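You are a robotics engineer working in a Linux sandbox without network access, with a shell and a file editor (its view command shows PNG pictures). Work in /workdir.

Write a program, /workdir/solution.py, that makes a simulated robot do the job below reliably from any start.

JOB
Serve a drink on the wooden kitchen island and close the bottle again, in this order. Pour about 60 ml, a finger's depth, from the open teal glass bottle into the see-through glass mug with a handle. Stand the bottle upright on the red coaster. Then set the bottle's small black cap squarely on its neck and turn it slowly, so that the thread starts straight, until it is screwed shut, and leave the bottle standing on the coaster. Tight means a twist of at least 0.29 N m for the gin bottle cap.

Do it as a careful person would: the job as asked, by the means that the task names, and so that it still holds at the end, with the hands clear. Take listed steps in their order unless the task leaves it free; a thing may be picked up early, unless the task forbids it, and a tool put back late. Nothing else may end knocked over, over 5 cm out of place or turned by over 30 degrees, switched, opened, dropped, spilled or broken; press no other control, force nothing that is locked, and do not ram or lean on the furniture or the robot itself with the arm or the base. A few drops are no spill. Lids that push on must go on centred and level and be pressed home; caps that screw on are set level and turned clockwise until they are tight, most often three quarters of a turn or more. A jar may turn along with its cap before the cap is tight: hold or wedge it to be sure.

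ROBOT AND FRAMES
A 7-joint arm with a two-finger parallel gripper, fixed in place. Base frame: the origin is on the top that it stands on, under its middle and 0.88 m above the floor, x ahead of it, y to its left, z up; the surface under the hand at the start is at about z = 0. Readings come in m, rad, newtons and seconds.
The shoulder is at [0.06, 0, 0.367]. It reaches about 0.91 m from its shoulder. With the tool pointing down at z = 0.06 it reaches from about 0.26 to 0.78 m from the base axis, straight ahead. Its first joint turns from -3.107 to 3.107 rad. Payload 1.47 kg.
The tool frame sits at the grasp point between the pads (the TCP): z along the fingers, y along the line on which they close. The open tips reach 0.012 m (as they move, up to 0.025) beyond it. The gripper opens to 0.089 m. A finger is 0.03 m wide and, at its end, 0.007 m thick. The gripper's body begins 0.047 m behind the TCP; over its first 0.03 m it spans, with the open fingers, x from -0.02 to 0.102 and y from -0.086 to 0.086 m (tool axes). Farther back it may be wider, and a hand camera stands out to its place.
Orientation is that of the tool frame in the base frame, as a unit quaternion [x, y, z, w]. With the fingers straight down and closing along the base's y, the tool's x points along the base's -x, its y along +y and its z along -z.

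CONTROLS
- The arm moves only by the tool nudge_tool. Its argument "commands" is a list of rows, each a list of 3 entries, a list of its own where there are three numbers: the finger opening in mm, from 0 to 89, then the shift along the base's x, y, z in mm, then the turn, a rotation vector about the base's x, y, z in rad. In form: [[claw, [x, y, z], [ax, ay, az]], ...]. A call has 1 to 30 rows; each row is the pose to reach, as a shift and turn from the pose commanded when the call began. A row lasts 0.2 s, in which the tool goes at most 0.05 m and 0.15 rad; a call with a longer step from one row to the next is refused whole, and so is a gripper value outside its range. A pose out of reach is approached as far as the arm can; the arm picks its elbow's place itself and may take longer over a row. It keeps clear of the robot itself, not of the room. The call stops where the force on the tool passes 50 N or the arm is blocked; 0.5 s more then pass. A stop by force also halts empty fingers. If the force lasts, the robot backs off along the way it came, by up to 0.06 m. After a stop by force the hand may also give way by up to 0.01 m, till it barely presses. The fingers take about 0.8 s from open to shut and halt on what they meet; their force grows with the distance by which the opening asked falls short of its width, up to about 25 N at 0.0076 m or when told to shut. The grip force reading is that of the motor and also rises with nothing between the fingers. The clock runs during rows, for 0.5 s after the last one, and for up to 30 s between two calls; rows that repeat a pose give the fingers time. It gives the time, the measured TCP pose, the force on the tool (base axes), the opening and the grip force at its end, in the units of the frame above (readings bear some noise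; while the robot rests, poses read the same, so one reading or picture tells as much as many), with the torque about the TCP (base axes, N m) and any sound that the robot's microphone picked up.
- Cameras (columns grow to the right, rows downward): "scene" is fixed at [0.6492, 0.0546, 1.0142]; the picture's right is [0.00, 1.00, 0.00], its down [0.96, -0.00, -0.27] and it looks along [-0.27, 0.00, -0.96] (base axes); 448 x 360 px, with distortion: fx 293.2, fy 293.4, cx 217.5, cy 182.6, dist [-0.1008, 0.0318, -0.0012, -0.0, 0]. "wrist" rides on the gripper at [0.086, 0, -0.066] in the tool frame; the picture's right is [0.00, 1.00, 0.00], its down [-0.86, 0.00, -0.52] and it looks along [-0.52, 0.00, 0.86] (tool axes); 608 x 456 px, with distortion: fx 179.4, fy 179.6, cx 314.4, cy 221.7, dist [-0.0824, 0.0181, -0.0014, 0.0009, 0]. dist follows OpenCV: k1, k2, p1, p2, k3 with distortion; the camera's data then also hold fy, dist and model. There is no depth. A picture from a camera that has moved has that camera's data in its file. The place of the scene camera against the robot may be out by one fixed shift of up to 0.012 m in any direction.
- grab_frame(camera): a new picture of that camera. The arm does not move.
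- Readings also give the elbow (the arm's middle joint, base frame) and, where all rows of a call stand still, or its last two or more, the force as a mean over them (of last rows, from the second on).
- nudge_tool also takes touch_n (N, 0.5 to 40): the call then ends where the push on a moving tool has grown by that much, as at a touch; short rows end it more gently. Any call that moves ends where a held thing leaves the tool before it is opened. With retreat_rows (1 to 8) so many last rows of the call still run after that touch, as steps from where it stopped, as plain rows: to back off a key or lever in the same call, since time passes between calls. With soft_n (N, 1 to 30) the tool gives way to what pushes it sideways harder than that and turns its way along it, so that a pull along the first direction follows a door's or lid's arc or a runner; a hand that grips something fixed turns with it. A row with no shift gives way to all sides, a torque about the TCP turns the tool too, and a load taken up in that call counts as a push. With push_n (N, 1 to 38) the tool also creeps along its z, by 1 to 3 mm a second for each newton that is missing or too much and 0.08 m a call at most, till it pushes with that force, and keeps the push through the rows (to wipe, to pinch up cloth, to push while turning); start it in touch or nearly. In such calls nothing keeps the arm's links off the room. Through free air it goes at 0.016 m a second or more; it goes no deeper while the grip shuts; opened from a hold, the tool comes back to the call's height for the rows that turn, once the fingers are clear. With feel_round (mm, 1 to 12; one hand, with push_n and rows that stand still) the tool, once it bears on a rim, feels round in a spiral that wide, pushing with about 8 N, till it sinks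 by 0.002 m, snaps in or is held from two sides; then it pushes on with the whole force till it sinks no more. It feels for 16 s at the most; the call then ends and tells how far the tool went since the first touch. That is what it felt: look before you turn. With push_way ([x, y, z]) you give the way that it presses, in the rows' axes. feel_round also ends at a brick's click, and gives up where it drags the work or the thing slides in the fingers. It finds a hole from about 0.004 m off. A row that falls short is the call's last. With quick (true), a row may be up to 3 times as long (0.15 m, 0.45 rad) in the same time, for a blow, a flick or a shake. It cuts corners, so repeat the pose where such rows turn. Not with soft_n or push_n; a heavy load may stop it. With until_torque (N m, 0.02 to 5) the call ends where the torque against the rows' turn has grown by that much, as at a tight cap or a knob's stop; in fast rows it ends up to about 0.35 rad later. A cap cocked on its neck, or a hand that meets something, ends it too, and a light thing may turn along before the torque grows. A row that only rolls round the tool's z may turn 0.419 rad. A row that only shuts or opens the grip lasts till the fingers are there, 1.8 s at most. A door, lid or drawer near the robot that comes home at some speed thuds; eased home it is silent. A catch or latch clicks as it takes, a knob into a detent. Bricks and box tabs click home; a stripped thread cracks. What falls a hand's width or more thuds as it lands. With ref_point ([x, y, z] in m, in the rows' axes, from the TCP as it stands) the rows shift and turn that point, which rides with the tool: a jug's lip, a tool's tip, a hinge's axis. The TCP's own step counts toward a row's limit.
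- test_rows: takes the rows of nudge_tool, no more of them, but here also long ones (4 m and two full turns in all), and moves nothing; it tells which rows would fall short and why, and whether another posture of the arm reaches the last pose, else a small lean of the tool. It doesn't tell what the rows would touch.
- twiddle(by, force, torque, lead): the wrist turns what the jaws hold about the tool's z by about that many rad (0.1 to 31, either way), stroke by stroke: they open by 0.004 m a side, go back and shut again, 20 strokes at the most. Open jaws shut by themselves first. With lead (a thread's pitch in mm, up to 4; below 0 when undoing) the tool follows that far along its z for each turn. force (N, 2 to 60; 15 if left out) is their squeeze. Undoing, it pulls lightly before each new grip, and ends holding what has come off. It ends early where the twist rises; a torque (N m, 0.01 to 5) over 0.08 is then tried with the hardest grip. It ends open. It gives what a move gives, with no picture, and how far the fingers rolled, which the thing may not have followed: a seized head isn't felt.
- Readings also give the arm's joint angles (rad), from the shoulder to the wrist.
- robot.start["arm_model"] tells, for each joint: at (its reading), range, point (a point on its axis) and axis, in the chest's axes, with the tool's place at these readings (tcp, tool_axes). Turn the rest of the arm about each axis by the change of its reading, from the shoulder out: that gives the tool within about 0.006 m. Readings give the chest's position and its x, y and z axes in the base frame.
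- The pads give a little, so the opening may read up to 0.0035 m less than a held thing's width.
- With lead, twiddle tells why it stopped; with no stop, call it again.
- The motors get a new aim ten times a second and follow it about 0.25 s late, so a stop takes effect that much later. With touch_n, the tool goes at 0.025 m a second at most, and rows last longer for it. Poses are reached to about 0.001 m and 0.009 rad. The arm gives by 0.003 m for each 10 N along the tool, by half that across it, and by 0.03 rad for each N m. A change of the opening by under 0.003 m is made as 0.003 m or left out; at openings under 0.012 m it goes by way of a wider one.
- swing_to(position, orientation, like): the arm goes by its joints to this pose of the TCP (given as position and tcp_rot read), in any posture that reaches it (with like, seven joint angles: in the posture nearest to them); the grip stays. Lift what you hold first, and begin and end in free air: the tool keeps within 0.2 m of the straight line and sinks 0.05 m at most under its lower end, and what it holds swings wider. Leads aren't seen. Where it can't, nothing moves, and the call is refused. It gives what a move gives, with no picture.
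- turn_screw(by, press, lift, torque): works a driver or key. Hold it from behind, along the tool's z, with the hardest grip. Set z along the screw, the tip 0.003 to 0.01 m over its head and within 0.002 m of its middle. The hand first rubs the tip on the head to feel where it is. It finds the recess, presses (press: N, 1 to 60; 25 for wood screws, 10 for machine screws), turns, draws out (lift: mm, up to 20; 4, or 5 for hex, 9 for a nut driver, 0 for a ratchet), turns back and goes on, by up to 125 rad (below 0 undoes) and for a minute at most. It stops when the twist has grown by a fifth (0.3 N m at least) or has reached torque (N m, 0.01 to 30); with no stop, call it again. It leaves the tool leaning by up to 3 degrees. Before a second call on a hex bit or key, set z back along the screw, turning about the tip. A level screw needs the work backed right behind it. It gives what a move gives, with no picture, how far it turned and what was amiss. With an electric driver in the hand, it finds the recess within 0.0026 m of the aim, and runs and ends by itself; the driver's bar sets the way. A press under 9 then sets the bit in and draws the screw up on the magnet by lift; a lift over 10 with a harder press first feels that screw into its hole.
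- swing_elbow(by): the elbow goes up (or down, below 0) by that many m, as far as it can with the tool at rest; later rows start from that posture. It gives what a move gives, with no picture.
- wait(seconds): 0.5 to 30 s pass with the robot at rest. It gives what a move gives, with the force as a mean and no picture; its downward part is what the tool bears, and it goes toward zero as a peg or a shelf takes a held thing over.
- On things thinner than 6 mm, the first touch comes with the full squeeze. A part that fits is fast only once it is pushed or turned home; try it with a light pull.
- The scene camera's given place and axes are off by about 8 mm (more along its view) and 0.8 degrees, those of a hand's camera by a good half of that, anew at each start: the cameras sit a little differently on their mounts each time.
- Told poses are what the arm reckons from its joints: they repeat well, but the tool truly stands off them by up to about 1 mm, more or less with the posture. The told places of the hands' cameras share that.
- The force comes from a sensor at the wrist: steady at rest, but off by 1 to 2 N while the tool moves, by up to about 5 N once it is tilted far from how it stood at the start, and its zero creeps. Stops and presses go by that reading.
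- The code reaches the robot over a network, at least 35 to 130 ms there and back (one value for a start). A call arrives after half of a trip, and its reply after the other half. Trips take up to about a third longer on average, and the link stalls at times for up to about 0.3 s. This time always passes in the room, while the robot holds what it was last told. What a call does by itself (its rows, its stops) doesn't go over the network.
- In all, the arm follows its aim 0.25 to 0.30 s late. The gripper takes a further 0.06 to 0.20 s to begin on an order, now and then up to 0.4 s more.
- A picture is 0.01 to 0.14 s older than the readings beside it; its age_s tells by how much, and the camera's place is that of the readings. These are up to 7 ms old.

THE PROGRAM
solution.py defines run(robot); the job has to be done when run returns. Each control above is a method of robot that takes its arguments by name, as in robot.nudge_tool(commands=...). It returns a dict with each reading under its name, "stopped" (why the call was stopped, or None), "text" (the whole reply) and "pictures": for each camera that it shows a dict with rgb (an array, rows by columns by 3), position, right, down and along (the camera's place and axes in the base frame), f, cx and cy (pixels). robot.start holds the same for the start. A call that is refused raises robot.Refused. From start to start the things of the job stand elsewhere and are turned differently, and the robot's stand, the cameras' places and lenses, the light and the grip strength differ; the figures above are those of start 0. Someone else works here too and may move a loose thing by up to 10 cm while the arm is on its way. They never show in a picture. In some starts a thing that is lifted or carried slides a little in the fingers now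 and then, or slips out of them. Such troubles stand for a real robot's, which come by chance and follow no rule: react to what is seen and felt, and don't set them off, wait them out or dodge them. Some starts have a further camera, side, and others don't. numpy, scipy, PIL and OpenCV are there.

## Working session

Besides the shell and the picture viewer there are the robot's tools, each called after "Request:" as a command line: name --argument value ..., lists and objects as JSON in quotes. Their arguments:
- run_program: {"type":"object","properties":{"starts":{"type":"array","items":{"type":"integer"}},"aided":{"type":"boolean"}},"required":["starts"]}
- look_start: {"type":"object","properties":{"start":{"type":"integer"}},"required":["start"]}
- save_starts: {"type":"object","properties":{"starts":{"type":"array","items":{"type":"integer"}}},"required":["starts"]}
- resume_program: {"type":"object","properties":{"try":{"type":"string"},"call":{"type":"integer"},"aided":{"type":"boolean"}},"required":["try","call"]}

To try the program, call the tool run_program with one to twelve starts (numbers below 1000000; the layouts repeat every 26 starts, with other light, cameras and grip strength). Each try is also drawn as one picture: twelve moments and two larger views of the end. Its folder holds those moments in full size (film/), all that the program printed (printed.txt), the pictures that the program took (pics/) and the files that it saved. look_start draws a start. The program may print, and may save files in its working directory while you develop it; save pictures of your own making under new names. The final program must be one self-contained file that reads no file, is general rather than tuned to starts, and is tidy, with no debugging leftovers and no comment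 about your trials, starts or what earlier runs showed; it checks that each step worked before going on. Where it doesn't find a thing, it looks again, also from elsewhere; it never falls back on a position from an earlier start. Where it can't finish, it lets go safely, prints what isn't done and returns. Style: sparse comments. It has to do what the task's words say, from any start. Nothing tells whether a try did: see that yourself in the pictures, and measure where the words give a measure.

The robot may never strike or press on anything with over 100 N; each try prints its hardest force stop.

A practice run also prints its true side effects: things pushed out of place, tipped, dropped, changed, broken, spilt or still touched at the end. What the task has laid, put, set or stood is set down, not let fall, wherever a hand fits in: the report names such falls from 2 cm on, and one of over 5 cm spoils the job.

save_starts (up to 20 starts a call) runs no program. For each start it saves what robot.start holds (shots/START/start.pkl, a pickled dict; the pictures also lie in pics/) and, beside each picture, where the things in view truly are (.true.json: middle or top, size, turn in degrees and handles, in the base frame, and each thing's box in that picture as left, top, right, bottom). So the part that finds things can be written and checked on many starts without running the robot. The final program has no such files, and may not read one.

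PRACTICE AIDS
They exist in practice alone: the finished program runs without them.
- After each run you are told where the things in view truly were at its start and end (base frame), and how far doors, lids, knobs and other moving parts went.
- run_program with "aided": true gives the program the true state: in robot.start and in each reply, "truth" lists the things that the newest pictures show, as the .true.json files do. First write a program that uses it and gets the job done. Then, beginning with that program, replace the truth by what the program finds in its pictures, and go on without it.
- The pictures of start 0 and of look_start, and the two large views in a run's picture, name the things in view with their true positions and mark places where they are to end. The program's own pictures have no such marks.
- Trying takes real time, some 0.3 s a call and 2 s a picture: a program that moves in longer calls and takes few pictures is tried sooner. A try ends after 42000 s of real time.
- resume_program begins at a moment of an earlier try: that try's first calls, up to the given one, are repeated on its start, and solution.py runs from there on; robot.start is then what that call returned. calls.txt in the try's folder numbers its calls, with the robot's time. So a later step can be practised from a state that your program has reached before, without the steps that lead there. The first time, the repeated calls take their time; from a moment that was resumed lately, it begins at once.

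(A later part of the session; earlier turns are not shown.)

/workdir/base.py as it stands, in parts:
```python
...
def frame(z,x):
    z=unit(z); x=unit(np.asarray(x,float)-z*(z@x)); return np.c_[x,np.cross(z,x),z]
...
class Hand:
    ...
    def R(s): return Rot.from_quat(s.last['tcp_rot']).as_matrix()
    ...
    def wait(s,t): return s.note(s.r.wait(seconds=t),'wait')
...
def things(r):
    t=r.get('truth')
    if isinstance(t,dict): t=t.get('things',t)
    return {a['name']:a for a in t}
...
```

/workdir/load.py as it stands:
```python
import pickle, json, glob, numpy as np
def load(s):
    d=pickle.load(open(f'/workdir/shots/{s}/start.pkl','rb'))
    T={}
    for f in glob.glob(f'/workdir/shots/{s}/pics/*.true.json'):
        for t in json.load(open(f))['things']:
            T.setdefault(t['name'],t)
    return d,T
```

```bash
cd /workdir && grep -v '^$' runs/007_start0/printed.txt | grep ' q ' | sed -e 's/F \[.*q \[/q [/' | cut -c1-200 | awk 'NR<32 || NR%6==0' | head -70; sed -n '88,175p' runs/007_start0/solution.py
```

```text
 t 72.8 p [0.3025, 0.2298, 0.1253] rot [0.6, -0.374, -0.322, 0.629] q [0.503, 1.264, 0.225, 1.187, 0.04, 2.262, 1.895] 
 t 204.9 p [0.3021, 0.2303, 0.1545] rot [0.505, -0.495, -0.177, 0.685] q [0.595, 1.171, 0.087, 1.243, 0.115, 2.29, 2.25] 
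    c=np.array(a['centre']); print('   ',name,c,a['tilt'],a['yaw'],'in tool',h.R.T@(c-h.p),{k:v for k,v in a.items() if k not in('name','centre','size','yaw','tilt','foot_top_z')}); return c
def mf(h,t=2):
    r=h.r.wait(seconds=t); h.last=r; print('   mean',r['time_s'],r['mean force'],r['wrist_torque'],r['gripper_width'],[ (k,v) for k,v in r.items() if 'sound' in k or 'hear' in k]); return np.array(r['mean force'])
def run(robot):
    h=Hand(robot); h.claw=0
    m=np.array([0.376,0.108,0.05])
    psi=-2.6; d=hdir(psi+np.pi/2); R0=frame(hdir(psi),UP); L=0.1235
    def pose(deg):
        th=np.radians(deg)
        R=R0@rot([0,0,-th]); side=np.cos(th)*d-np.sin(th)*UP
        lip=np.array([m[0],m[1],0.112])-0.018*d
        p=lip-R[:,0]*L-0.0145*side
        p[2]=max(p[2],0.125+0.1*max(0,1.3-th))
        return p,R
    def W(t):
        r=robot.wait(seconds=t); h.last=r; return r['time_s'],r['mean force'][2]
    def step(deg,n=1):
        p,R=pose(deg); dd=(p-h.p)*1000; w=Rot.from_matrix(R@h.R.T).as_rotvec()
        h.last=robot.nudge_tool(commands=[[0,(dd*(i+1)/n).tolist(),(w*(i+1)/n).tolist()] for i in range(n)])
    h.move(*pose(85),step=0.01,turn=0.05)
    print('rest',[W(0.5) for i in range(8)])
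    for k in range(4):
        h.last=robot.nudge_tool(commands=[[0,[0,0,0],[0,0,0]]]*3); print('still',h.last.get('mean force'),W(1))
    for amp in (1,4):
        o=[]
        for k in range(8):
            h.last=robot.nudge_tool(commands=[[0,[0,0,amp],[0,0,0]],[0,[0,0,0],[0,0,0]]]); o.append(W(1)[1])
        print('jiggle',amp,o)
    step(90,4)
    w0=np.mean(o)
    for deg in np.arange(91,104,1.0):
        step(deg)
        o=[W(0.5) for i in range(4)]
        print(deg,round(np.degrees(np.arccos(h.R[2,0])),2),o)
        if o[-1][1]-w0>0.52: break
    step(85,5)
    o=[]
    for k in range(8):
        h.last=robot.nudge_tool(commands=[[0,[0,0,4],[0,0,0]],[0,[0,0,0],[0,0,0]]]); o.append(W(1)[1])
    print('after',o)
    h.move(h.p+[0,0,0.03],pose(60)[1],step=0.01,turn=0.06)
    h.move(np.r_[m[:2]-0.10*hdir(psi)-0.075*d,0.17],pose(0)[1],step=0.015,turn=0.08)
    h.pic('wrist');h.pic('scene')
    print('\n'*2500)
```

```bash
cd /workdir && grep -v '^$' runs/006_start0/printed.txt | grep ' q ' | sed -e 's/F \[.*q \[/q [/' | cut -c1-200 | head -24; grep -v '^$' runs/007_start0/printed.txt | cut -c1-260 | tail -22; cat runs/007_start0/calls.txt | head -30 | tr '\n' ';'
```

```text
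 t 2.8 p [0.4411, -0.0343, 0.4394] rot [0.681, 0.732, -0.001, 0.001] q [0.977, -0.531, -0.81, 2.03, -0.38, 1.503, -1.374] 
 t 5.6 p [0.441, -0.0342, 0.4396] rot [0.993, 0.119, -0.001, 0.001] q [0.681, -0.415, -0.616, 2.039, -0.239, 1.454, -0.103] 
swing t 7.3 p [0.4498, 0.0502, 0.42] rot [0.966, 0.001, 0.26, 0.001] q [0.026, -0.693, 0.117, 2.569, 0.009, 0.738, 0.129] 
swing t 10.7 p [0.5637, 0.1366, 0.3381] rot [0.636, -0.309, 0.636, 0.309] q [0.738, 0.394, 0.03, 2.075, -1.499, 1.639, 2.473] 
 t 13.0 p [0.5637, 0.1379, 0.1182] rot [0.637, -0.307, 0.637, 0.307] q [0.75, 0.972, 0.014, 1.838, -1.496, 1.609, 2.813] 
 t 13.8 p [0.5632, 0.1365, 0.1179] rot [0.637, -0.307, 0.637, 0.307] q [0.747, 0.969, 0.014, 1.843, -1.497, 1.606, 2.815] 
 t 19.4 p [0.6376, 0.0423, 0.1177] rot [0.637, -0.307, 0.637, 0.307] q [0.599, 0.984, -0.115, 1.82, -1.67, 1.433, 2.815] 
grip t 24.0 p [0.6377, 0.043, 0.1176] rot [0.637, -0.306, 0.637, 0.306] q [0.599, 0.984, -0.115, 1.819, -1.672, 1.433, 2.813] 
 t 25.8 p [0.6375, 0.0433, 0.1374] rot [0.637, -0.306, 0.638, 0.306] q [0.604, 0.927, -0.119, 1.857, -1.672, 1.429, 2.793] 
 t 30.0 p [0.6373, 0.0431, 0.1679] rot [0.638, -0.306, 0.637, 0.306] q [0.607, 0.84, -0.126, 1.909, -1.676, 1.424, 2.758] 
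 t 48.6 p [0.6373, 0.0426, 0.2675] rot [0.638, -0.306, 0.638, 0.306] q [0.62, 0.572, -0.143, 2.026, -1.682, 1.412, 2.609] 
 t 54.5 p [0.3121, 0.2154, 0.2552] rot [0.379, -0.596, -0.021, 0.707] q [0.668, 0.939, -0.065, 1.351, 0.143, 2.424, 2.601] 
50 t 57.1 p [0.317, 0.2067, 0.1678] rot [0.46, -0.536, -0.115, 0.699] q [0.604, 1.131, 0.012, 1.272, 0.087, 2.309, 2.339] 
60 t 64.0 p [0.3115, 0.2166, 0.15] rot [0.504, -0.496, -0.177, 0.685] q [0.581, 1.18, 0.068, 1.237, 0.089, 2.29, 2.217] 
70 t 70.9 p [0.3077, 0.2215, 0.133] rot [0.546, -0.451, -0.237, 0.665] q [0.555, 1.223, 0.12, 1.213, 0.073, 2.267, 2.08] 
80 t 77.8 p [0.3055, 0.2248, 0.1255] rot [0.581, -0.401, -0.293, 0.645] q [0.513, 1.26, 0.195, 1.189, 0.044, 2.267, 1.962] 
85 t 84.3 p [0.3055, 0.2251, 0.1284] rot [0.601, -0.376, -0.32, 0.629] q [0.494, 1.248, 0.222, 1.203, 0.031, 2.258, 1.888] 
90 t 90.8 p [0.3063, 0.2237, 0.1388] rot [0.616, -0.348, -0.348, 0.615] q [0.473, 1.225, 0.248, 1.222, 0.023, 2.269, 1.819] 
93 t 97.0 p [0.3063, 0.2247, 0.1456] rot [0.624, -0.333, -0.363, 0.607] q [0.463, 1.213, 0.262, 1.229, 0.021, 2.278, 1.78] 
96 t 103.3 p [0.3069, 0.2218, 0.1524] rot [0.633, -0.314, -0.381, 0.596] q [0.445, 1.196, 0.281, 1.25, 0.012, 2.281, 1.73] 
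99 t 109.6 p [0.3084, 0.2212, 0.158] rot [0.642, -0.297, -0.397, 0.585] q [0.431, 1.185, 0.295, 1.255, 0.005, 2.286, 1.686] 
102 t 115.8 p [0.309, 0.2191, 0.1643] rot [0.648, -0.281, -0.41, 0.577] q [0.417, 1.171, 0.311, 1.269, 0.0, 2.292, 1.646] 
105 t 122.1 p [0.3105, 0.2175, 0.1709] rot [0.657, -0.267, -0.423, 0.564] q [0.401, 1.152, 0.325, 1.285, -0.007, 2.292, 1.604] 
80 t 130.4 p [0.3061, 0.2245, 0.1252] rot [0.581, -0.399, -0.295, 0.645] q [0.527, 1.262, 0.175, 1.182, 0.052, 2.272, 1.943] 
still [-1.11, -0.88, -6.7] (93.1, -6.72)
jiggle 1 [-6.76, -6.75, -6.77, -6.75, -6.73, -6.72, -6.73, -6.7]
jiggle 4 [-6.92, -6.92, -6.94, -6.88, -6.89, -6.89, -6.83, -6.8]
91.0 90.87 [(139.2, -6.79), (140.3, -6.78), (141.4, -6.77), (142.5, -6.77)]
92.0 92.29 [(144.5, -6.8), (145.6, -6.81), (146.8, -6.81), (147.9, -6.81)]
93.0 92.8 [(149.8, -6.99), (150.9, -6.97), (152.1, -6.96), (153.2, -6.98)]
94.0 93.84 [(155.2, -7.12), (156.3, -7.11), (157.4, -7.12), (158.5, -7.11)]
95.0 95.37 [(160.5, -7.01), (161.6, -7.0), (162.8, -6.98), (163.9, -6.94)]
96.0 95.91 [(165.8, -6.76), (166.9, -6.73), (168.1, -6.71), (169.2, -6.69)]
97.0 96.9 [(171.1, -6.59), (172.2, -6.54), (173.4, -6.49), (174.5, -6.47)]
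98.0 97.96 [(176.4, -6.45), (177.6, -6.4), (178.7, -6.37), (179.8, -6.34)]
after [-6.26, -6.22, -6.37, -6.34, -6.28, -6.27, -6.3, -6.3]
 t 204.9 p [0.3021, 0.2303, 0.1545] rot [0.505, -0.495, -0.177, 0.685] F [-1.5, -0.9, -7.0] T [-0.17, -0.03, -0.01] w 0.0814 21.0 q [0.595, 1.171, 0.087, 1.243, 0.115, 2.29, 2.25] 
Traceback (most recent call last):
  File "solution.py", line 129, in run
    h.move(np.r_[m[:2]-0.10*hdir(psi)-0.075*d,0.17],pose(0)[1],step=0.015,turn=0.08)
                 ~~~~~^~~~~~~~~~~~~~~
ValueError: operands could not be broadcast together with shapes (2,) (3,) 
1 2.8 s nudge_tool;2 5.6 s nudge_tool;3 7.3 s swing_to;4 10.7 s swing_to;5 13.0 s nudge_tool;6 13.8 s nudge_tool;7 14.0 s grab_frame;8 19.4 s nudge_tool;9 22.1 s wait;10 24.0 s nudge_tool;11 24.1 s grab_frame;12 25.8 s nudge_tool;13 28.4 s wait;14 28.5 s grab_frame;15 30.0 s nudge_tool;16 35.7 s wait;17 46.3 s wait;18 46.5 s grab_frame;19 48.6 s nudge_tool;20 54.5 s nudge_tool;21 54.6 s grab_frame;22 54.7 s grab_frame;23 57.1 s nudge_tool;24 59.8 s wait;25 62.4 s wait;26 64.0 s nudge_tool;27 66.6 s wait;28 69.2 s wait;29 70.9 s nudge_tool;30 72.8 s nudge_tool;
```

View /workdir/runs/007_start0/film.png

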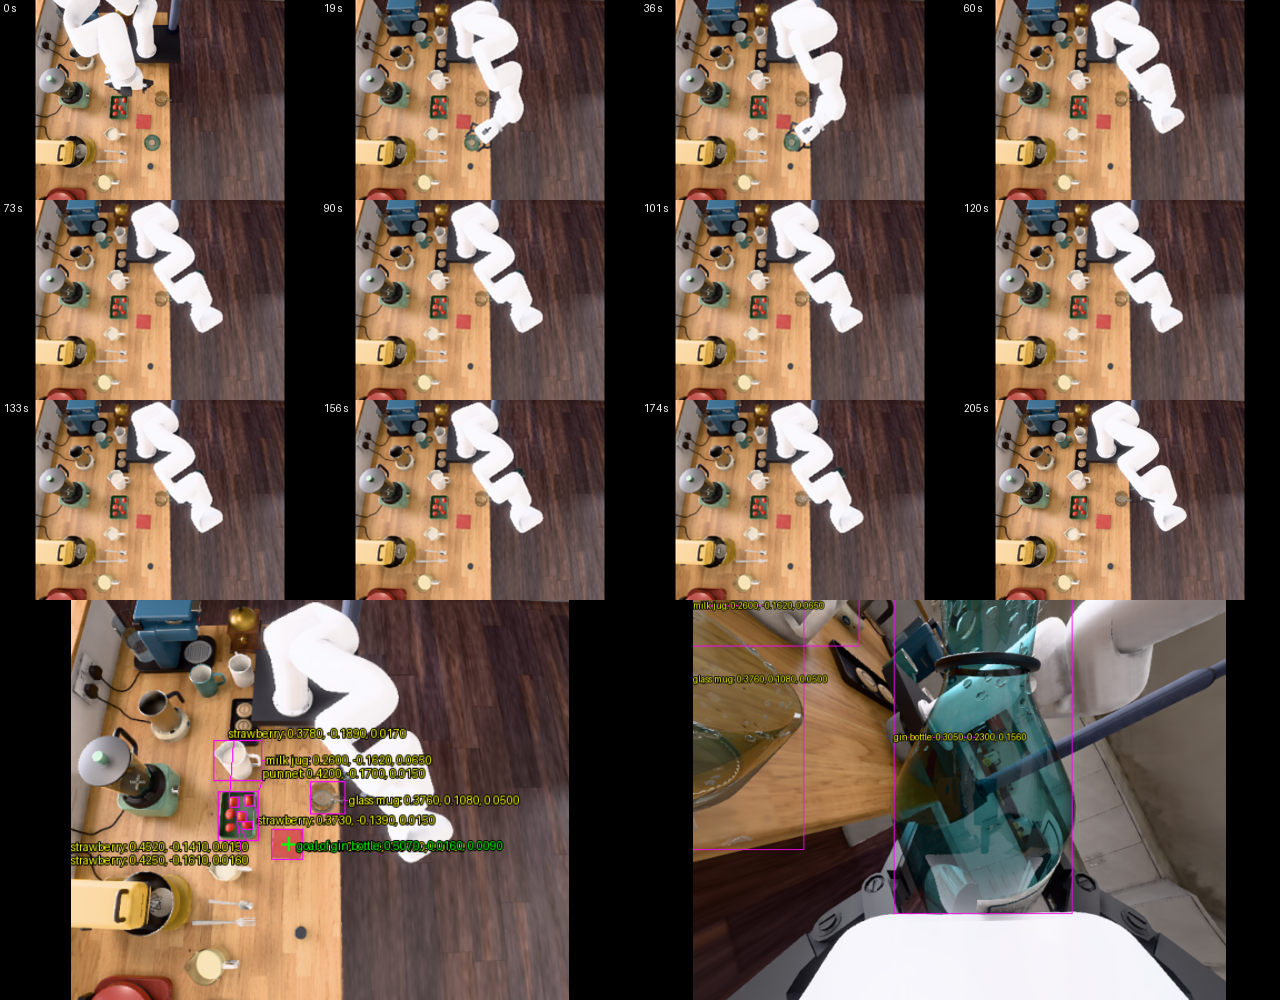

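```bash
mkdir -p /workdir/src && cd /workdir && cat > src/a_geo.py <<'E'
"""Pour a drink into the mug, stand the bottle on the coaster and screw its cap on."""
import cv2
import numpy as np
from scipy.ndimage import map_coordinates
from scipy.optimize import least_squares
from scipy.spatial.transform import Rotation

UP = np.array([0.0, 0.0, 1.0])


class Failed(Exception):
    pass


def rot(vector):
    return Rotation.from_rotvec(vector).as_matrix()


def rotvec(matrix):
    return Rotation.from_matrix(matrix).as_rotvec()


def level(angle):
    return np.array([np.cos(angle), np.sin(angle), 0.0])


def at(xy, z):
    return np.array([xy[0], xy[1], z])


def bearing(xy):
    return np.arctan2(xy[1], xy[0] - 0.06)


def leaning(yaw, lean):
    """Tool axes: fingers down, tipped by lean towards yaw, the camera on that side."""
    z = np.sin(lean) * level(yaw) - np.cos(lean) * UP
    x = np.cos(lean) * level(yaw) + np.sin(lean) * UP
    return np.c_[x, np.cross(z, x), z]


def sideways(yaw, roll=0.0):
    """Tool axes: fingers level along yaw, the camera on top, then rolled to the left."""
    return leaning(yaw, np.pi / 2) @ rot([0, 0, -roll])


def grid(centre, half, step):
    span = np.arange(-half, half + step / 2, step)
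    return np.stack(np.meshgrid(span, span), -1).reshape(-1, 2) + np.asarray(centre)[:2]


def circle(count):
    angle = np.arange(count) * 2 * np.pi / count
    return np.c_[np.cos(angle), np.sin(angle), 0 * angle]

E
cat > t_edge.py <<'E'
exec(open('src/a_geo.py').read())
from load import load
class Picture:
    def __init__(self, data):
        self.log = np.log(cv2.GaussianBlur(data['rgb'].astype(np.float32), (0, 0), 0.6) + 12)
        self.position = np.array(data['position'], float)
        self.axes = np.array([data['right'], data['down'], data['along']], float).T
        self.focal = np.array([data['f'], data.get('fy', data['f'])])
        self.centre = np.array([data['cx'], data['cy']])
        self.dist = np.array(data.get('dist', np.zeros(5)), float)
    def pixels(self, points):
        local = (points - self.position) @ self.axes
        depth = np.maximum(local[..., 2], 1e-6)
        x, y = np.clip(local[..., 0] / depth, -4, 4), np.clip(local[..., 1] / depth, -4, 4)
        k1, k2, p1, p2, k3 = self.dist
        r = x * x + y * y
        gain = 1 + r * (k1 + r * (k2 + r * k3))
        return np.stack([x * gain + 2 * p1 * x * y + p2 * (r + 2 * x * x), y * gain + p1 * (r + 2 * y * y) + 2 * p2 * x * y], -1) * self.focal + self.centre
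    def sample(self, uv):
        return np.stack([map_coordinates(self.log[...,c],[uv[...,1],uv[...,0]],order=1,cval=np.nan) for c in range(3)],-1)
import time
for s in range(40):
    d,T=load(s); t0=time.time()
    out=[]
    for cams in (['scene'],['wrist'],list(d['pictures'])):
        yaw,off=[a.ravel() for a in np.meshgrid(np.arange(-1.2,1.2,0.025),np.arange(0.0,0.36,0.008))]
        u=np.c_[np.cos(yaw),np.sin(yaw),0*yaw][:,None]; n=np.c_[-np.sin(yaw),np.cos(yaw),0*yaw][:,None]
        line=u*np.linspace(0.25,0.9,20)[:,None]+n*off[:,None,None]
        sc=0
        for c in cams:
            P=Picture(d['pictures'][c])
            for w in (0.01,0.03):
                st=(P.sample(P.pixels(line-w*n))-P.sample(P.pixels(line+w*n)))@[0,1,-1]
                sc=sc+np.nan_to_num(np.clip(st,-0.2,0.2)).mean(1)
        k=sc.argmax(); out.append((round(float(np.degrees(yaw[k])),1),round(float(off[k]),3),round(float(sc[k]),2)))
    print(s,out,round(time.time()-t0,1), d['pictures']['scene']['dist'] if s<3 else '')
E
python3 t_edge.py
```

```text
0 [(-0.0, 0.144, 0.4), (-1.4, 0.168, 0.4), (-0.0, 0.144, 0.78)] 0.2 [-0.1008  0.0318 -0.0012 -0.      0.    ]
1 [(-0.0, 0.176, 0.35), (-0.0, 0.168, 0.27), (-0.0, 0.168, 0.61)] 0.2 [-0.1008  0.0318 -0.0012 -0.      0.    ]
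2 [(-0.0, 0.152, 0.4), (-0.0, 0.144, 0.34), (-0.0, 0.144, 0.74)] 0.2 [-0.1008  0.0318 -0.0012 -0.      0.    ]
3 [(-0.0, 0.168, 0.35), (-0.0, 0.152, 0.35), (-0.0, 0.16, 0.66)] 0.2 
4 [(-0.0, 0.152, 0.38), (-0.0, 0.152, 0.37), (-0.0, 0.152, 0.75)] 0.2 
5 [(-0.0, 0.152, 0.4), (-0.0, 0.16, 0.36), (-0.0, 0.16, 0.75)] 0.2 
6 [(-1.4, 0.16, 0.36), (-0.0, 0.152, 0.33), (-0.0, 0.144, 0.68)] 0.2 
7 [(1.4, 0.112, 0.4), (-0.0, 0.152, 0.4), (1.4, 0.12, 0.67)] 0.2 
8 [(-0.0, 0.144, 0.36), (-0.0, 0.168, 0.31), (-0.0, 0.152, 0.58)] 0.2 
9 [(-1.4, 0.176, 0.36), (-1.4, 0.168, 0.37), (-0.0, 0.16, 0.72)] 0.2 
10 [(-0.0, 0.16, 0.36), (-0.0, 0.16, 0.36), (-0.0, 0.16, 0.72)] 0.2 
11 [(-0.0, 0.144, 0.33), (-2.9, 0.176, 0.29), (-0.0, 0.144, 0.59)] 0.2 
12 [(-0.0, 0.16, 0.39), (-0.0, 0.16, 0.39), (1.4, 0.144, 0.99)] 0.2 
13 [(-0.0, 0.16, 0.36), (-0.0, 0.152, 0.4), (-0.0, 0.152, 0.76)] 0.2 
14 [(1.4, 0.136, 0.39), (-0.0, 0.144, 0.38), (-0.0, 0.144, 0.77)] 0.2 
15 [(-44.4, 0.168, 0.4), (-45.8, 0.16, 0.39), (-44.4, 0.168, 0.62)] 0.2 
16 [(-0.0, 0.16, 0.37), (1.4, 0.136, 0.35), (1.4, 0.136, 0.7)] 0.2 
17 [(1.4, 0.136, 0.37), (-0.0, 0.144, 0.4), (1.4, 0.136, 0.76)] 0.2 
18 [(-0.0, 0.16, 0.4), (-1.4, 0.168, 0.36), (-1.4, 0.168, 0.74)] 0.2 
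19 [(-0.0, 0.168, 0.4), (-1.4, 0.168, 0.37), (-0.0, 0.16, 0.77)] 0.2 
20 [(-45.8, 0.168, 0.33), (-45.8, 0.176, 0.4), (-45.8, 0.168, 0.68)] 0.2 
21 [(-0.0, 0.136, 0.39), (-0.0, 0.144, 0.34), (-0.0, 0.136, 0.98)] 0.2 
22 [(-0.0, 0.168, 0.4), (-0.0, 0.168, 0.37), (-0.0, 0.168, 0.77)] 0.2 
23 [(45.8, 0.152, 0.4), (44.4, 0.16, 0.37), (45.8, 0.152, 0.77)] 0.1 
24 [(-0.0, 0.144, 0.37), (-1.4, 0.168, 0.32), (-1.4, 0.16, 0.67)] 0.1 
25 [(-0.0, 0.144, 0.34), (-1.4, 0.176, 0.31), (-1.4, 0.168, 0.58)] 0.2 
26 [(-0.0, 0.152, 0.38), (-1.4, 0.16, 0.38), (-0.0, 0.152, 0.76)] 0.2 
27 [(-1.4, 0.176, 0.38), (-0.0, 0.152, 0.38), (-0.0, 0.152, 0.69)] 0.2 
28 [(-0.0, 0.152, 0.38), (-1.4, 0.16, 0.38), (-0.0, 0.152, 0.75)] 0.2 
29 [(-1.4, 0.168, 0.31), (1.4, 0.144, 0.25), (-1.4, 0.168, 0.55)] 0.1 
30 [(1.4, 0.152, 0.39), (1.4, 0.144, 0.32), (1.4, 0.152, 0.92)] 0.2 
31 [(-0.0, 0.16, 0.3), (-12.9, 0.352, 0.21), (-0.0, 0.16, 0.4)] 0.2 
32 [(1.4, 0.144, 0.39), (-1.4, 0.16, 0.34), (-0.0, 0.168, 0.78)] 0.2 
33 [(-0.0, 0.168, 0.33), (1.4, 0.144, 0.31), (-0.0, 0.168, 0.63)] 0.1 
34 [(-0.0, 0.16, 0.35), (-0.0, 0.152, 0.4), (-0.0, 0.16, 0.71)] 0.2 
35 [(-1.4, 0.176, 0.37), (-1.4, 0.16, 0.36), (-0.0, 0.152, 0.66)] 0.2 
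36 [(1.4, 0.144, 0.39), (-0.0, 0.16, 0.35), (-0.0, 0.16, 0.73)] 0.2 
37 [(-0.0, 0.136, 0.38), (-0.0, 0.16, 0.29), (-0.0, 0.136, 0.51)] 0.2 
38 [(-0.0, 0.144, 0.39), (-0.0, 0.16, 0.35), (-0.0, 0.152, 0.73)] 0.2 
39 [(1.4, 0.16, 0.33), (-0.0, 0.152, 0.39), (-0.0, 0.152, 0.56)] 0.2 
```

```bash
cd /workdir && cat > src/b_arm.py <<'E'

# Balls (x, y, z, radius) that cover the hand and a held bottle, in the tool frame.
HAND_BALLS = np.array([
    [0, 0, -0.25, 0.06], [0, 0, -0.20, 0.055], [0, 0, -0.16, 0.05], [0, 0, -0.12, 0.045],
    [0, 0.04, -0.085, 0.04], [0, -0.04, -0.085, 0.04], [0, 0.06, -0.04, 0.025],
    [0, -0.06, -0.04, 0.025], [0.075, 0, -0.07, 0.035]])
BOTTLE_BALLS = np.array([[x, 0, 0, 0.047] for x in (-0.10, -0.06, -0.02, 0.02)])


class Arm:
    """The robot's readings and moves, and a model of its joints for planning."""

    def __init__(self, robot):
        self.robot = robot
        self.reading = robot.start
        self.claw = 89
        model = robot.start["arm_model"]
        chest = np.array(robot.start["chest position"])
        self.zero = np.array(model["at"])
        self.range = np.array(model["range"])
        self.pivots = np.array(model["point"]) + chest
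        self.hinges = np.array(model["axis"]) / np.linalg.norm(model["axis"], axis=1)[:, None]
        self.tool = np.array(model["tcp"]) + chest, rot(rotvec(np.array(model["tool_axes"]).T))

    position = property(lambda self: np.array(self.reading["position"]))
    axes = property(lambda self: Rotation.from_quat(self.reading["tcp_rot"]).as_matrix())
    joints = property(lambda self: np.array(self.reading["joint angles"]))
    width = property(lambda self: self.reading["gripper_width"])
    force = property(lambda self: np.array(self.reading["wrist_force"]))
    torque = property(lambda self: np.array(self.reading["wrist_torque"]))

    def chain(self, joints):
        turns = rot(self.hinges * (joints - self.zero)[:, None])
        axes, shift, pivots, hinges = np.eye(3), np.zeros(3), [], []
        for turn, pivot, hinge in zip(turns, self.pivots, self.hinges):
            pivots.append(axes @ pivot + shift)
            hinges.append(axes @ hinge)
            shift = shift + axes @ (pivot - turn @ pivot)
            axes = axes @ turn
        return axes @ self.tool[0] + shift, axes @ self.tool[1], np.array(pivots), np.array(hinges)

    def solve(self, position, axes, seed):
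        """Joint angles near seed that reach the pose with room to spare, or None."""
        joints = np.array(seed, float)
        for _ in range(40):
            tcp, now, pivots, hinges = self.chain(joints)
            error = np.r_[position - tcp, 0.3 * rotvec(axes @ now.T)]
            if np.linalg.norm(error) < 5e-4:
                return joints if np.linalg.norm(pivots[4] - pivots[1]) < 0.635 else None
            jacobian = np.vstack([np.cross(hinges, tcp - pivots).T, 0.3 * hinges.T])
            step = jacobian.T @ np.linalg.solve(jacobian @ jacobian.T + 1e-4 * np.eye(6), error)
            joints = joints + step * min(1, 0.3 / np.abs(step).max())
            joints = np.clip(joints, self.range[:, 0] + 0.04, self.range[:, 1] - 0.04)
        return None

    def posture(self, position, axes):
        """Joint angles with the elbow up and the wrist above the line of the fingers."""
        heading = bearing(position - 0.25 * axes[:, 2])
        if axes[2, 2] > -0.4:
            aside = (heading - np.arctan2(axes[1, 2], axes[0, 2]) + 1) % (2 * np.pi) - 1
            roll = np.arctan2(axes[2, 1], axes[2, 0])
            seed = [heading, 0.9, 0, 1.6, 0.9 * (aside - np.pi), 0.8 + 0.5 * aside, 2.8 - roll]
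        else:
            spin = (heading - np.arctan2(axes[1, 0], axes[0, 0]) + np.pi) % (2 * np.pi) - np.pi
            seed = [bearing(position), 0.1, 0, 1.9, 0, 1.0, spin]
        return self.solve(position, axes, seed)

    def balls(self, joints, with_bottle):
        tcp, axes, pivots, hinges = self.chain(joints)
        held = np.vstack([HAND_BALLS, BOTTLE_BALLS]) if with_bottle else HAND_BALLS
        forearm = pivots[4] - np.outer(np.linspace(0, 0.32, 9), hinges[4])
        return np.vstack([tcp + held[:, :3] @ axes.T, forearm]), np.r_[held[:, 3], 0.07, [0.055] * 8]

    def nudge(self, steps, **options):
        """Runs (shift, turn) rows; tells whether the call was stopped."""
        rows = [[self.claw, (1000 * np.asarray(shift, float)).tolist(), np.asarray(turn, float).tolist()]
                for shift, turn in steps]
        self.reading = self.robot.nudge_tool(commands=rows, **options)
        return bool(self.reading["stopped"])

    def follow(self, poses, pace=0.04, turn=0.14, **options):
        """Goes through the poses; tells whether it was stopped on the way."""
        path, (last, last_axes) = [], (self.position, self.axes)
        for position, axes in poses:
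            shift, twist = position - last, rotvec(axes @ last_axes.T)
            count = int(max(np.linalg.norm(shift) / pace, np.linalg.norm(twist) / turn)) + 1
            path += [(last + shift * k / count, rot(twist * k / count) @ last_axes) for k in range(1, count + 1)]
            last, last_axes = position, axes
        origin, size = (self.position, self.axes), min(30, int(2.9 / turn))
        for first in range(0, len(path), size):
            part = path[first:first + size]
            if self.nudge([(p - origin[0], rotvec(a @ origin[1].T)) for p, a in part], **options):
                return True
            origin = part[-1]
        return False

    def travel(self, poses, **speeds):
        if self.follow(poses, **speeds) or np.linalg.norm(self.position - poses[-1][0]) > 0.015:
            raise Failed("the arm fell short of a move")

    def move(self, position, axes=None, **speeds):
        self.travel([(position, self.axes if axes is None else axes)], **speeds)

    def settle(self, position, axes, within=0.0008):
        self.move(position, axes)
        for _ in range(3):
            if np.linalg.norm(self.position - position) > within:
                self.move(position, axes)

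    def feel(self, position, axes, force, pace=0.004):
        """Goes slowly to the pose; tells whether it touched something first."""
        return self.follow([(position, axes)], pace=pace, touch_n=force)

    def spin_to(self, angle):
        """Turns the last joint to this angle."""
        by = angle - self.joints[6]
        count = int(abs(by) / 0.35) + 1
        self.nudge([((0, 0, 0), self.axes[:, 2] * by * k / count) for k in range(1, count + 1)])

    def swing(self, position, axes):
        joints = self.posture(position, axes)
        if joints is None:
            raise Failed("a pose is out of reach")
        self.reading = self.robot.swing_to(position=position.tolist(), like=joints.tolist(),
                                           orientation=Rotation.from_matrix(axes).as_quat().tolist())
        if np.linalg.norm(self.position - position) > 0.015:
            raise Failed("the arm fell short of a swing")

    def grip(self, opening):
        self.claw = opening
        self.nudge([((0, 0, 0), (0, 0, 0))] * 2)

    def weigh(self, seconds=0.5):
        """The time and the weight that the tool bears."""
        self.reading = self.robot.wait(seconds=seconds)
        return self.reading["time_s"], -self.reading["mean force"][2]


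class Room:
    """The island's edge, and what the arm has to keep clear of."""

    def __init__(self, yaw, offset):
        self.yaw, self.offset = yaw, offset
        self.along, self.out = level(yaw), level(yaw + np.pi / 2)

    def point(self, ahead, inset, z=0.0):
        return np.multiply.outer(ahead, self.along) + np.multiply.outer(self.offset - inset, self.out) + z * UP

    def inset(self, points):
        return self.offset - points[..., :2] @ self.out[:2]

    def clearance(self, centres, radii, posts):
        """The least gap to upright posts (xy, radius, height), the robot's stand and the kitchen things."""
        z, inset = centres[:, 2], self.inset(centres)
        gaps = [np.linalg.norm(np.maximum(centres - [0.14, 0.23, 0.11], 0), axis=1)]
        for start, height in ((0.0, 0.0), (0.26, 0.14), (0.40, 0.42)):
            gaps.append(np.hypot(np.maximum(start - inset, 0), np.maximum(z - height, 0)))
        for xy, radius, height in posts + [((0.03, 0), 0.11, 0.45), ((-0.1, 0.18), 0.04, 1.0)]:
            aside = np.linalg.norm(centres[:, :2] - xy, axis=1) - radius
            gaps.append(np.hypot(np.maximum(aside, 0), np.maximum(z - height, 0)))
        return (np.array(gaps) - radii).min()

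E
cat > t_plan.py <<'E'
exec(open('src/a_geo.py').read()); exec(open('src/b_arm.py').read())
from load import load
import time
np.set_printoptions(precision=2,suppress=True,linewidth=200)
class Rb: pass
d,T=load(0); r=Rb(); r.start=d; arm=Arm(r)
for rr in (0.3,0.45,0.6,0.72,0.85):
    for al in (0.2,0.4,0.7,1.0,1.3,1.6):
        p=np.array([0.06+rr,0,0.118]); R=sideways(-al)
        print(rr,al,*[arm.posture(p-b*R[:,2]+h*UP,R) for b,h in ((0,0),(0.17,0),(0.17,0.24))])
E
python3 t_plan.py
```

```text
0.3 0.2 [-0.23  1.13  0.28  2.98 -2.98  2.54  3.01] [ 3.    0.89 -0.26  2.87 -0.14  0.95  3.01] None
0.3 0.4 None [ 2.67  0.87 -0.41  2.77 -0.37  1.03  3.01] [ 2.1  -0.57  0.1   3.02 -0.67  2.11  2.69]
0.3 0.7 None None [ 1.65 -0.22  0.07  2.75 -0.81  2.01  2.71]
0.3 1.0 None None [ 1.38  0.06  0.05  2.44 -0.82  2.04  2.69]
0.3 1.3 None [ 1.15  0.93  0.01  1.93 -0.71  1.79  2.97] [ 1.17  0.3   0.03  2.12 -0.79  2.13  2.66]
0.3 1.6 [ 0.7   0.86 -0.01  2.12 -0.85  1.67  3.01] [ 0.97  1.08 -0.01  1.59 -0.63  1.96  2.86] [ 0.98  0.53  0.01  1.77 -0.75  2.26  2.62]
0.45 0.2 [-0.18  0.8   0.29  2.69 -2.91  1.93  3.01] None None
0.45 0.4 None None None
0.45 0.7 None None [ 1.13 -0.16  0.02  2.72 -1.33  1.72  2.57]
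0.45 1.0 None [ 1.01  0.88  0.01  2.06 -1.14  1.66  2.96] [ 1.03  0.19  0.02  2.29 -1.18  1.86  2.54]
0.45 1.3 [ 0.58  0.93 -0.01  1.94 -1.28  1.64  2.88] [ 0.9   1.07 -0.    1.62 -0.99  1.83  2.76] [ 0.92  0.5   0.01  1.84 -1.08  2.03  2.46]
0.45 1.6 [ 0.53  1.05 -0.    1.65 -1.06  1.79  2.76] [ 0.81  1.37 -0.04  1.   -0.89  2.08  2.54] [ 0.81  0.83 -0.02  1.3  -1.03  2.24  2.31]
0.6 0.2 [-0.04  0.83  0.15  2.23 -2.88  1.51  3.01] [-0.11  0.83  0.36  2.71 -2.78  2.    3.01] [ 0.42 -0.43 -0.13  2.93 -2.55  1.04  2.75]
0.6 0.4 None None [ 0.67 -0.24 -0.1   2.78 -2.1   1.27  2.62]
0.6 0.7 [ 0.42  0.92 -0.08  1.96 -2.04  1.4   2.94] [ 0.8   0.85 -0.04  2.16 -1.66  1.52  3.01] [ 0.78  0.1  -0.04  2.42 -1.67  1.5   2.52]
0.6 1.0 [ 0.45  1.03 -0.05  1.72 -1.69  1.48  2.75] [ 0.78  1.03 -0.02  1.71 -1.38  1.63  2.74] [ 0.78  0.44 -0.01  1.95 -1.42  1.7   2.4 ]
0.6 1.3 [ 0.45  1.19 -0.03  1.37 -1.42  1.64  2.57] [ 0.74  1.37 -0.04  1.02 -1.19  1.85  2.44] [ 0.75  0.82 -0.04  1.35 -1.28  1.93  2.21]
0.6 1.6 None None None
0.72 0.2 [ 0.07  1.    0.02  1.75 -2.84  1.2   3.01] [ 0.02  0.8   0.2   2.37 -2.79  1.63  3.01] [ 0.29 -0.02 -0.09  2.52 -2.66  0.99  2.86]
0.72 0.4 [ 0.22  1.04 -0.07  1.67 -2.5   1.18  2.94] None [ 0.48  0.1  -0.1   2.4  -2.25  1.13  2.66]
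0.72 0.7 [ 0.3   1.14 -0.06  1.48 -2.08  1.24  2.71] [ 0.63  0.98 -0.06  1.82 -1.82  1.44  2.82] [ 0.6   0.36 -0.05  2.06 -1.8   1.35  2.45]
0.72 1.0 [ 0.34  1.32 -0.03  1.13 -1.74  1.39  2.46] [ 0.64  1.26 -0.03  1.25 -1.5   1.58  2.5 ] [ 0.64  0.71 -0.03  1.53 -1.53  1.6   2.24]
0.72 1.3 None None None
0.72 1.6 None None None
0.85 0.2 [ 0.04  1.41  0.02  0.89 -2.79  0.77  2.86] [ 0.15  0.94  0.02  1.89 -2.77  1.29  3.01] [ 0.18  0.35 -0.05  2.03 -2.69  0.86  2.85]
0.85 0.4 None [ 0.37  1.02 -0.08  1.73 -2.36  1.23  2.91] [ 0.33  0.44 -0.06  1.92 -2.29  0.97  2.6 ]
0.85 0.7 None [ 0.46  1.24 -0.04  1.28 -1.9   1.3   2.57] [ 0.45  0.69 -0.03  1.55 -1.85  1.22  2.29]
0.85 1.0 None None None
0.85 1.3 None None None
0.85 1.6 None None None
```

```bash
cd /workdir && python3 - <<'E'
s=open('src/b_arm.py').read()
old=s[s.index("            jacobian = np.vstack"):s.index("        return None\n\n    def posture")]
new='''            jacobian = np.vstack([np.cross(hinges, tcp - pivots).T, 0.3 * hinges.T])
            for _ in range(2):
                step = jacobian.T @ np.linalg.solve(jacobian @ jacobian.T + 1e-4 * np.eye(6), error)
                jacobian[:, (joints >= high) & (step > 0) | (joints <= low) & (step < 0)] = 0
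            joints = np.clip(joints + step * min(1, 0.3 / np.abs(step).max()), low, high)
'''
s=s.replace(old,new).replace('''        joints = np.array(seed, float)
''','''        joints, (low, high) = np.array(seed, float), (self.range + [0.06, -0.06]).T
''')
open('src/b_arm.py','w').write(s)
E
sed -i 's/for al in (0.2,0.4,0.7,1.0,1.3,1.6)/for al in {0.3:(1.3,1.6,1.9,2.2,2.5),0.45:(0.7,1,1.3,1.6,1.9,2.2),0.6:(0.4,0.7,1,1.3),0.72:(0.2,0.4,0.7,1),0.85:(0,0.1,0.2,0.3,0.4)}[rr]/' t_plan.py; python3 t_plan.py
```

```text
0.3 1.3 [ 1.18  0.84 -0.34  2.35 -0.88  1.36  2.99] [ 1.15  0.93  0.01  1.93 -0.71  1.79  2.97] [ 1.17  0.3   0.03  2.12 -0.79  2.13  2.66]
0.3 1.6 [ 0.76  0.86 -0.07  2.13 -0.83  1.64  2.99] [ 0.97  1.08 -0.01  1.59 -0.63  1.96  2.86] [ 0.98  0.53  0.01  1.77 -0.75  2.26  2.62]
0.3 1.9 [ 0.57  0.93  0.01  1.92 -0.69  1.8   2.97] [ 0.8   1.27 -0.03  1.17 -0.56  2.17  2.77] [ 0.8   0.76 -0.    1.4  -0.71  2.43  2.56]
0.3 2.2 [ 0.46  1.01 -0.01  1.73 -0.52  1.92  2.94] None [ 0.63  1.03 -0.02  0.93 -0.72  2.64  2.47]
0.3 2.5 [ 0.34  1.09 -0.03  1.56 -0.36  2.03  2.95] None None
0.45 0.7 [-0.13  0.93  0.58  2.44 -2.2   2.02  2.98] [ 1.9   0.98 -0.66  2.46 -0.96  1.03  2.98] [ 1.13 -0.16  0.02  2.72 -1.33  1.72  2.57]
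0.45 1 [ 1.02  0.91 -0.43  2.19 -1.36  1.26  2.99] [ 1.01  0.88  0.01  2.06 -1.14  1.66  2.96] [ 1.03  0.19  0.02  2.29 -1.18  1.86  2.54]
0.45 1.3 [ 0.58  0.93 -0.01  1.94 -1.28  1.64  2.88] [ 0.9   1.07 -0.    1.62 -0.99  1.83  2.76] [ 0.92  0.5   0.01  1.84 -1.08  2.03  2.46]
0.45 1.6 [ 0.53  1.05 -0.    1.65 -1.06  1.79  2.76] [ 0.81  1.37 -0.04  1.   -0.89  2.08  2.54] [ 0.81  0.83 -0.02  1.3  -1.03  2.24  2.31]
0.45 1.9 [ 0.47  1.21 -0.02  1.31 -0.88  1.99  2.67] None None
0.45 2.2 [ 0.4   1.45 -0.06  0.85 -0.72  2.24  2.58] None None
0.6 0.4 [ 0.11  0.85  0.12  2.16 -2.55  1.51  2.99] [-0.04  0.9   0.54  2.55 -2.41  2.02  2.98] [ 0.67 -0.24 -0.1   2.78 -2.1   1.27  2.62]
0.6 0.7 [ 0.42  0.92 -0.08  1.96 -2.04  1.4   2.94] [ 0.66  0.85  0.1   2.16 -1.73  1.62  2.99] [ 0.78  0.1  -0.04  2.42 -1.67  1.5   2.52]
0.6 1 [ 0.45  1.03 -0.05  1.72 -1.69  1.48  2.75] [ 0.78  1.03 -0.02  1.71 -1.38  1.63  2.74] [ 0.78  0.44 -0.01  1.95 -1.42  1.7   2.4 ]
0.6 1.3 [ 0.45  1.19 -0.03  1.37 -1.42  1.64  2.57] [ 0.74  1.37 -0.04  1.02 -1.19  1.85  2.44] [ 0.75  0.82 -0.04  1.35 -1.28  1.93  2.21]
0.72 0.2 [ 0.04  1.    0.05  1.75 -2.86  1.21  2.99] [-0.02  0.81  0.23  2.37 -2.81  1.65  2.99] [ 0.29 -0.02 -0.09  2.52 -2.66  0.99  2.86]
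0.72 0.4 [ 0.22  1.04 -0.07  1.67 -2.5   1.18  2.94] [ 0.27  0.84  0.15  2.21 -2.37  1.58  2.99] [ 0.48  0.1  -0.1   2.4  -2.25  1.13  2.66]
0.72 0.7 [ 0.3   1.14 -0.06  1.48 -2.08  1.24  2.71] [ 0.63  0.98 -0.06  1.82 -1.82  1.44  2.82] [ 0.6   0.36 -0.05  2.06 -1.8   1.35  2.45]
0.72 1 [ 0.34  1.32 -0.03  1.13 -1.74  1.39  2.46] [ 0.64  1.26 -0.03  1.25 -1.5   1.58  2.5 ] [ 0.64  0.71 -0.03  1.53 -1.53  1.6   2.24]
0.85 0 None None None
0.85 0.1 [ 0.    1.4   0.04  0.91 -2.98  0.75  2.98] None [ 0.08  0.32 -0.01  2.06 -2.91  0.82  2.99]
0.85 0.2 [ 0.04  1.41  0.02  0.89 -2.79  0.77  2.86] [ 0.11  0.94  0.06  1.89 -2.78  1.3   2.99] [ 0.18  0.35 -0.05  2.03 -2.69  0.86  2.85]
0.85 0.3 [ 0.07  1.44  0.01  0.85 -2.61  0.79  2.74] [ 0.3   0.98 -0.07  1.82 -2.54  1.25  2.99] [ 0.27  0.38 -0.07  1.99 -2.48  0.9   2.72]
0.85 0.4 None [ 0.37  1.02 -0.08  1.73 -2.36  1.23  2.91] [ 0.33  0.44 -0.06  1.92 -2.29  0.97  2.6 ]
```

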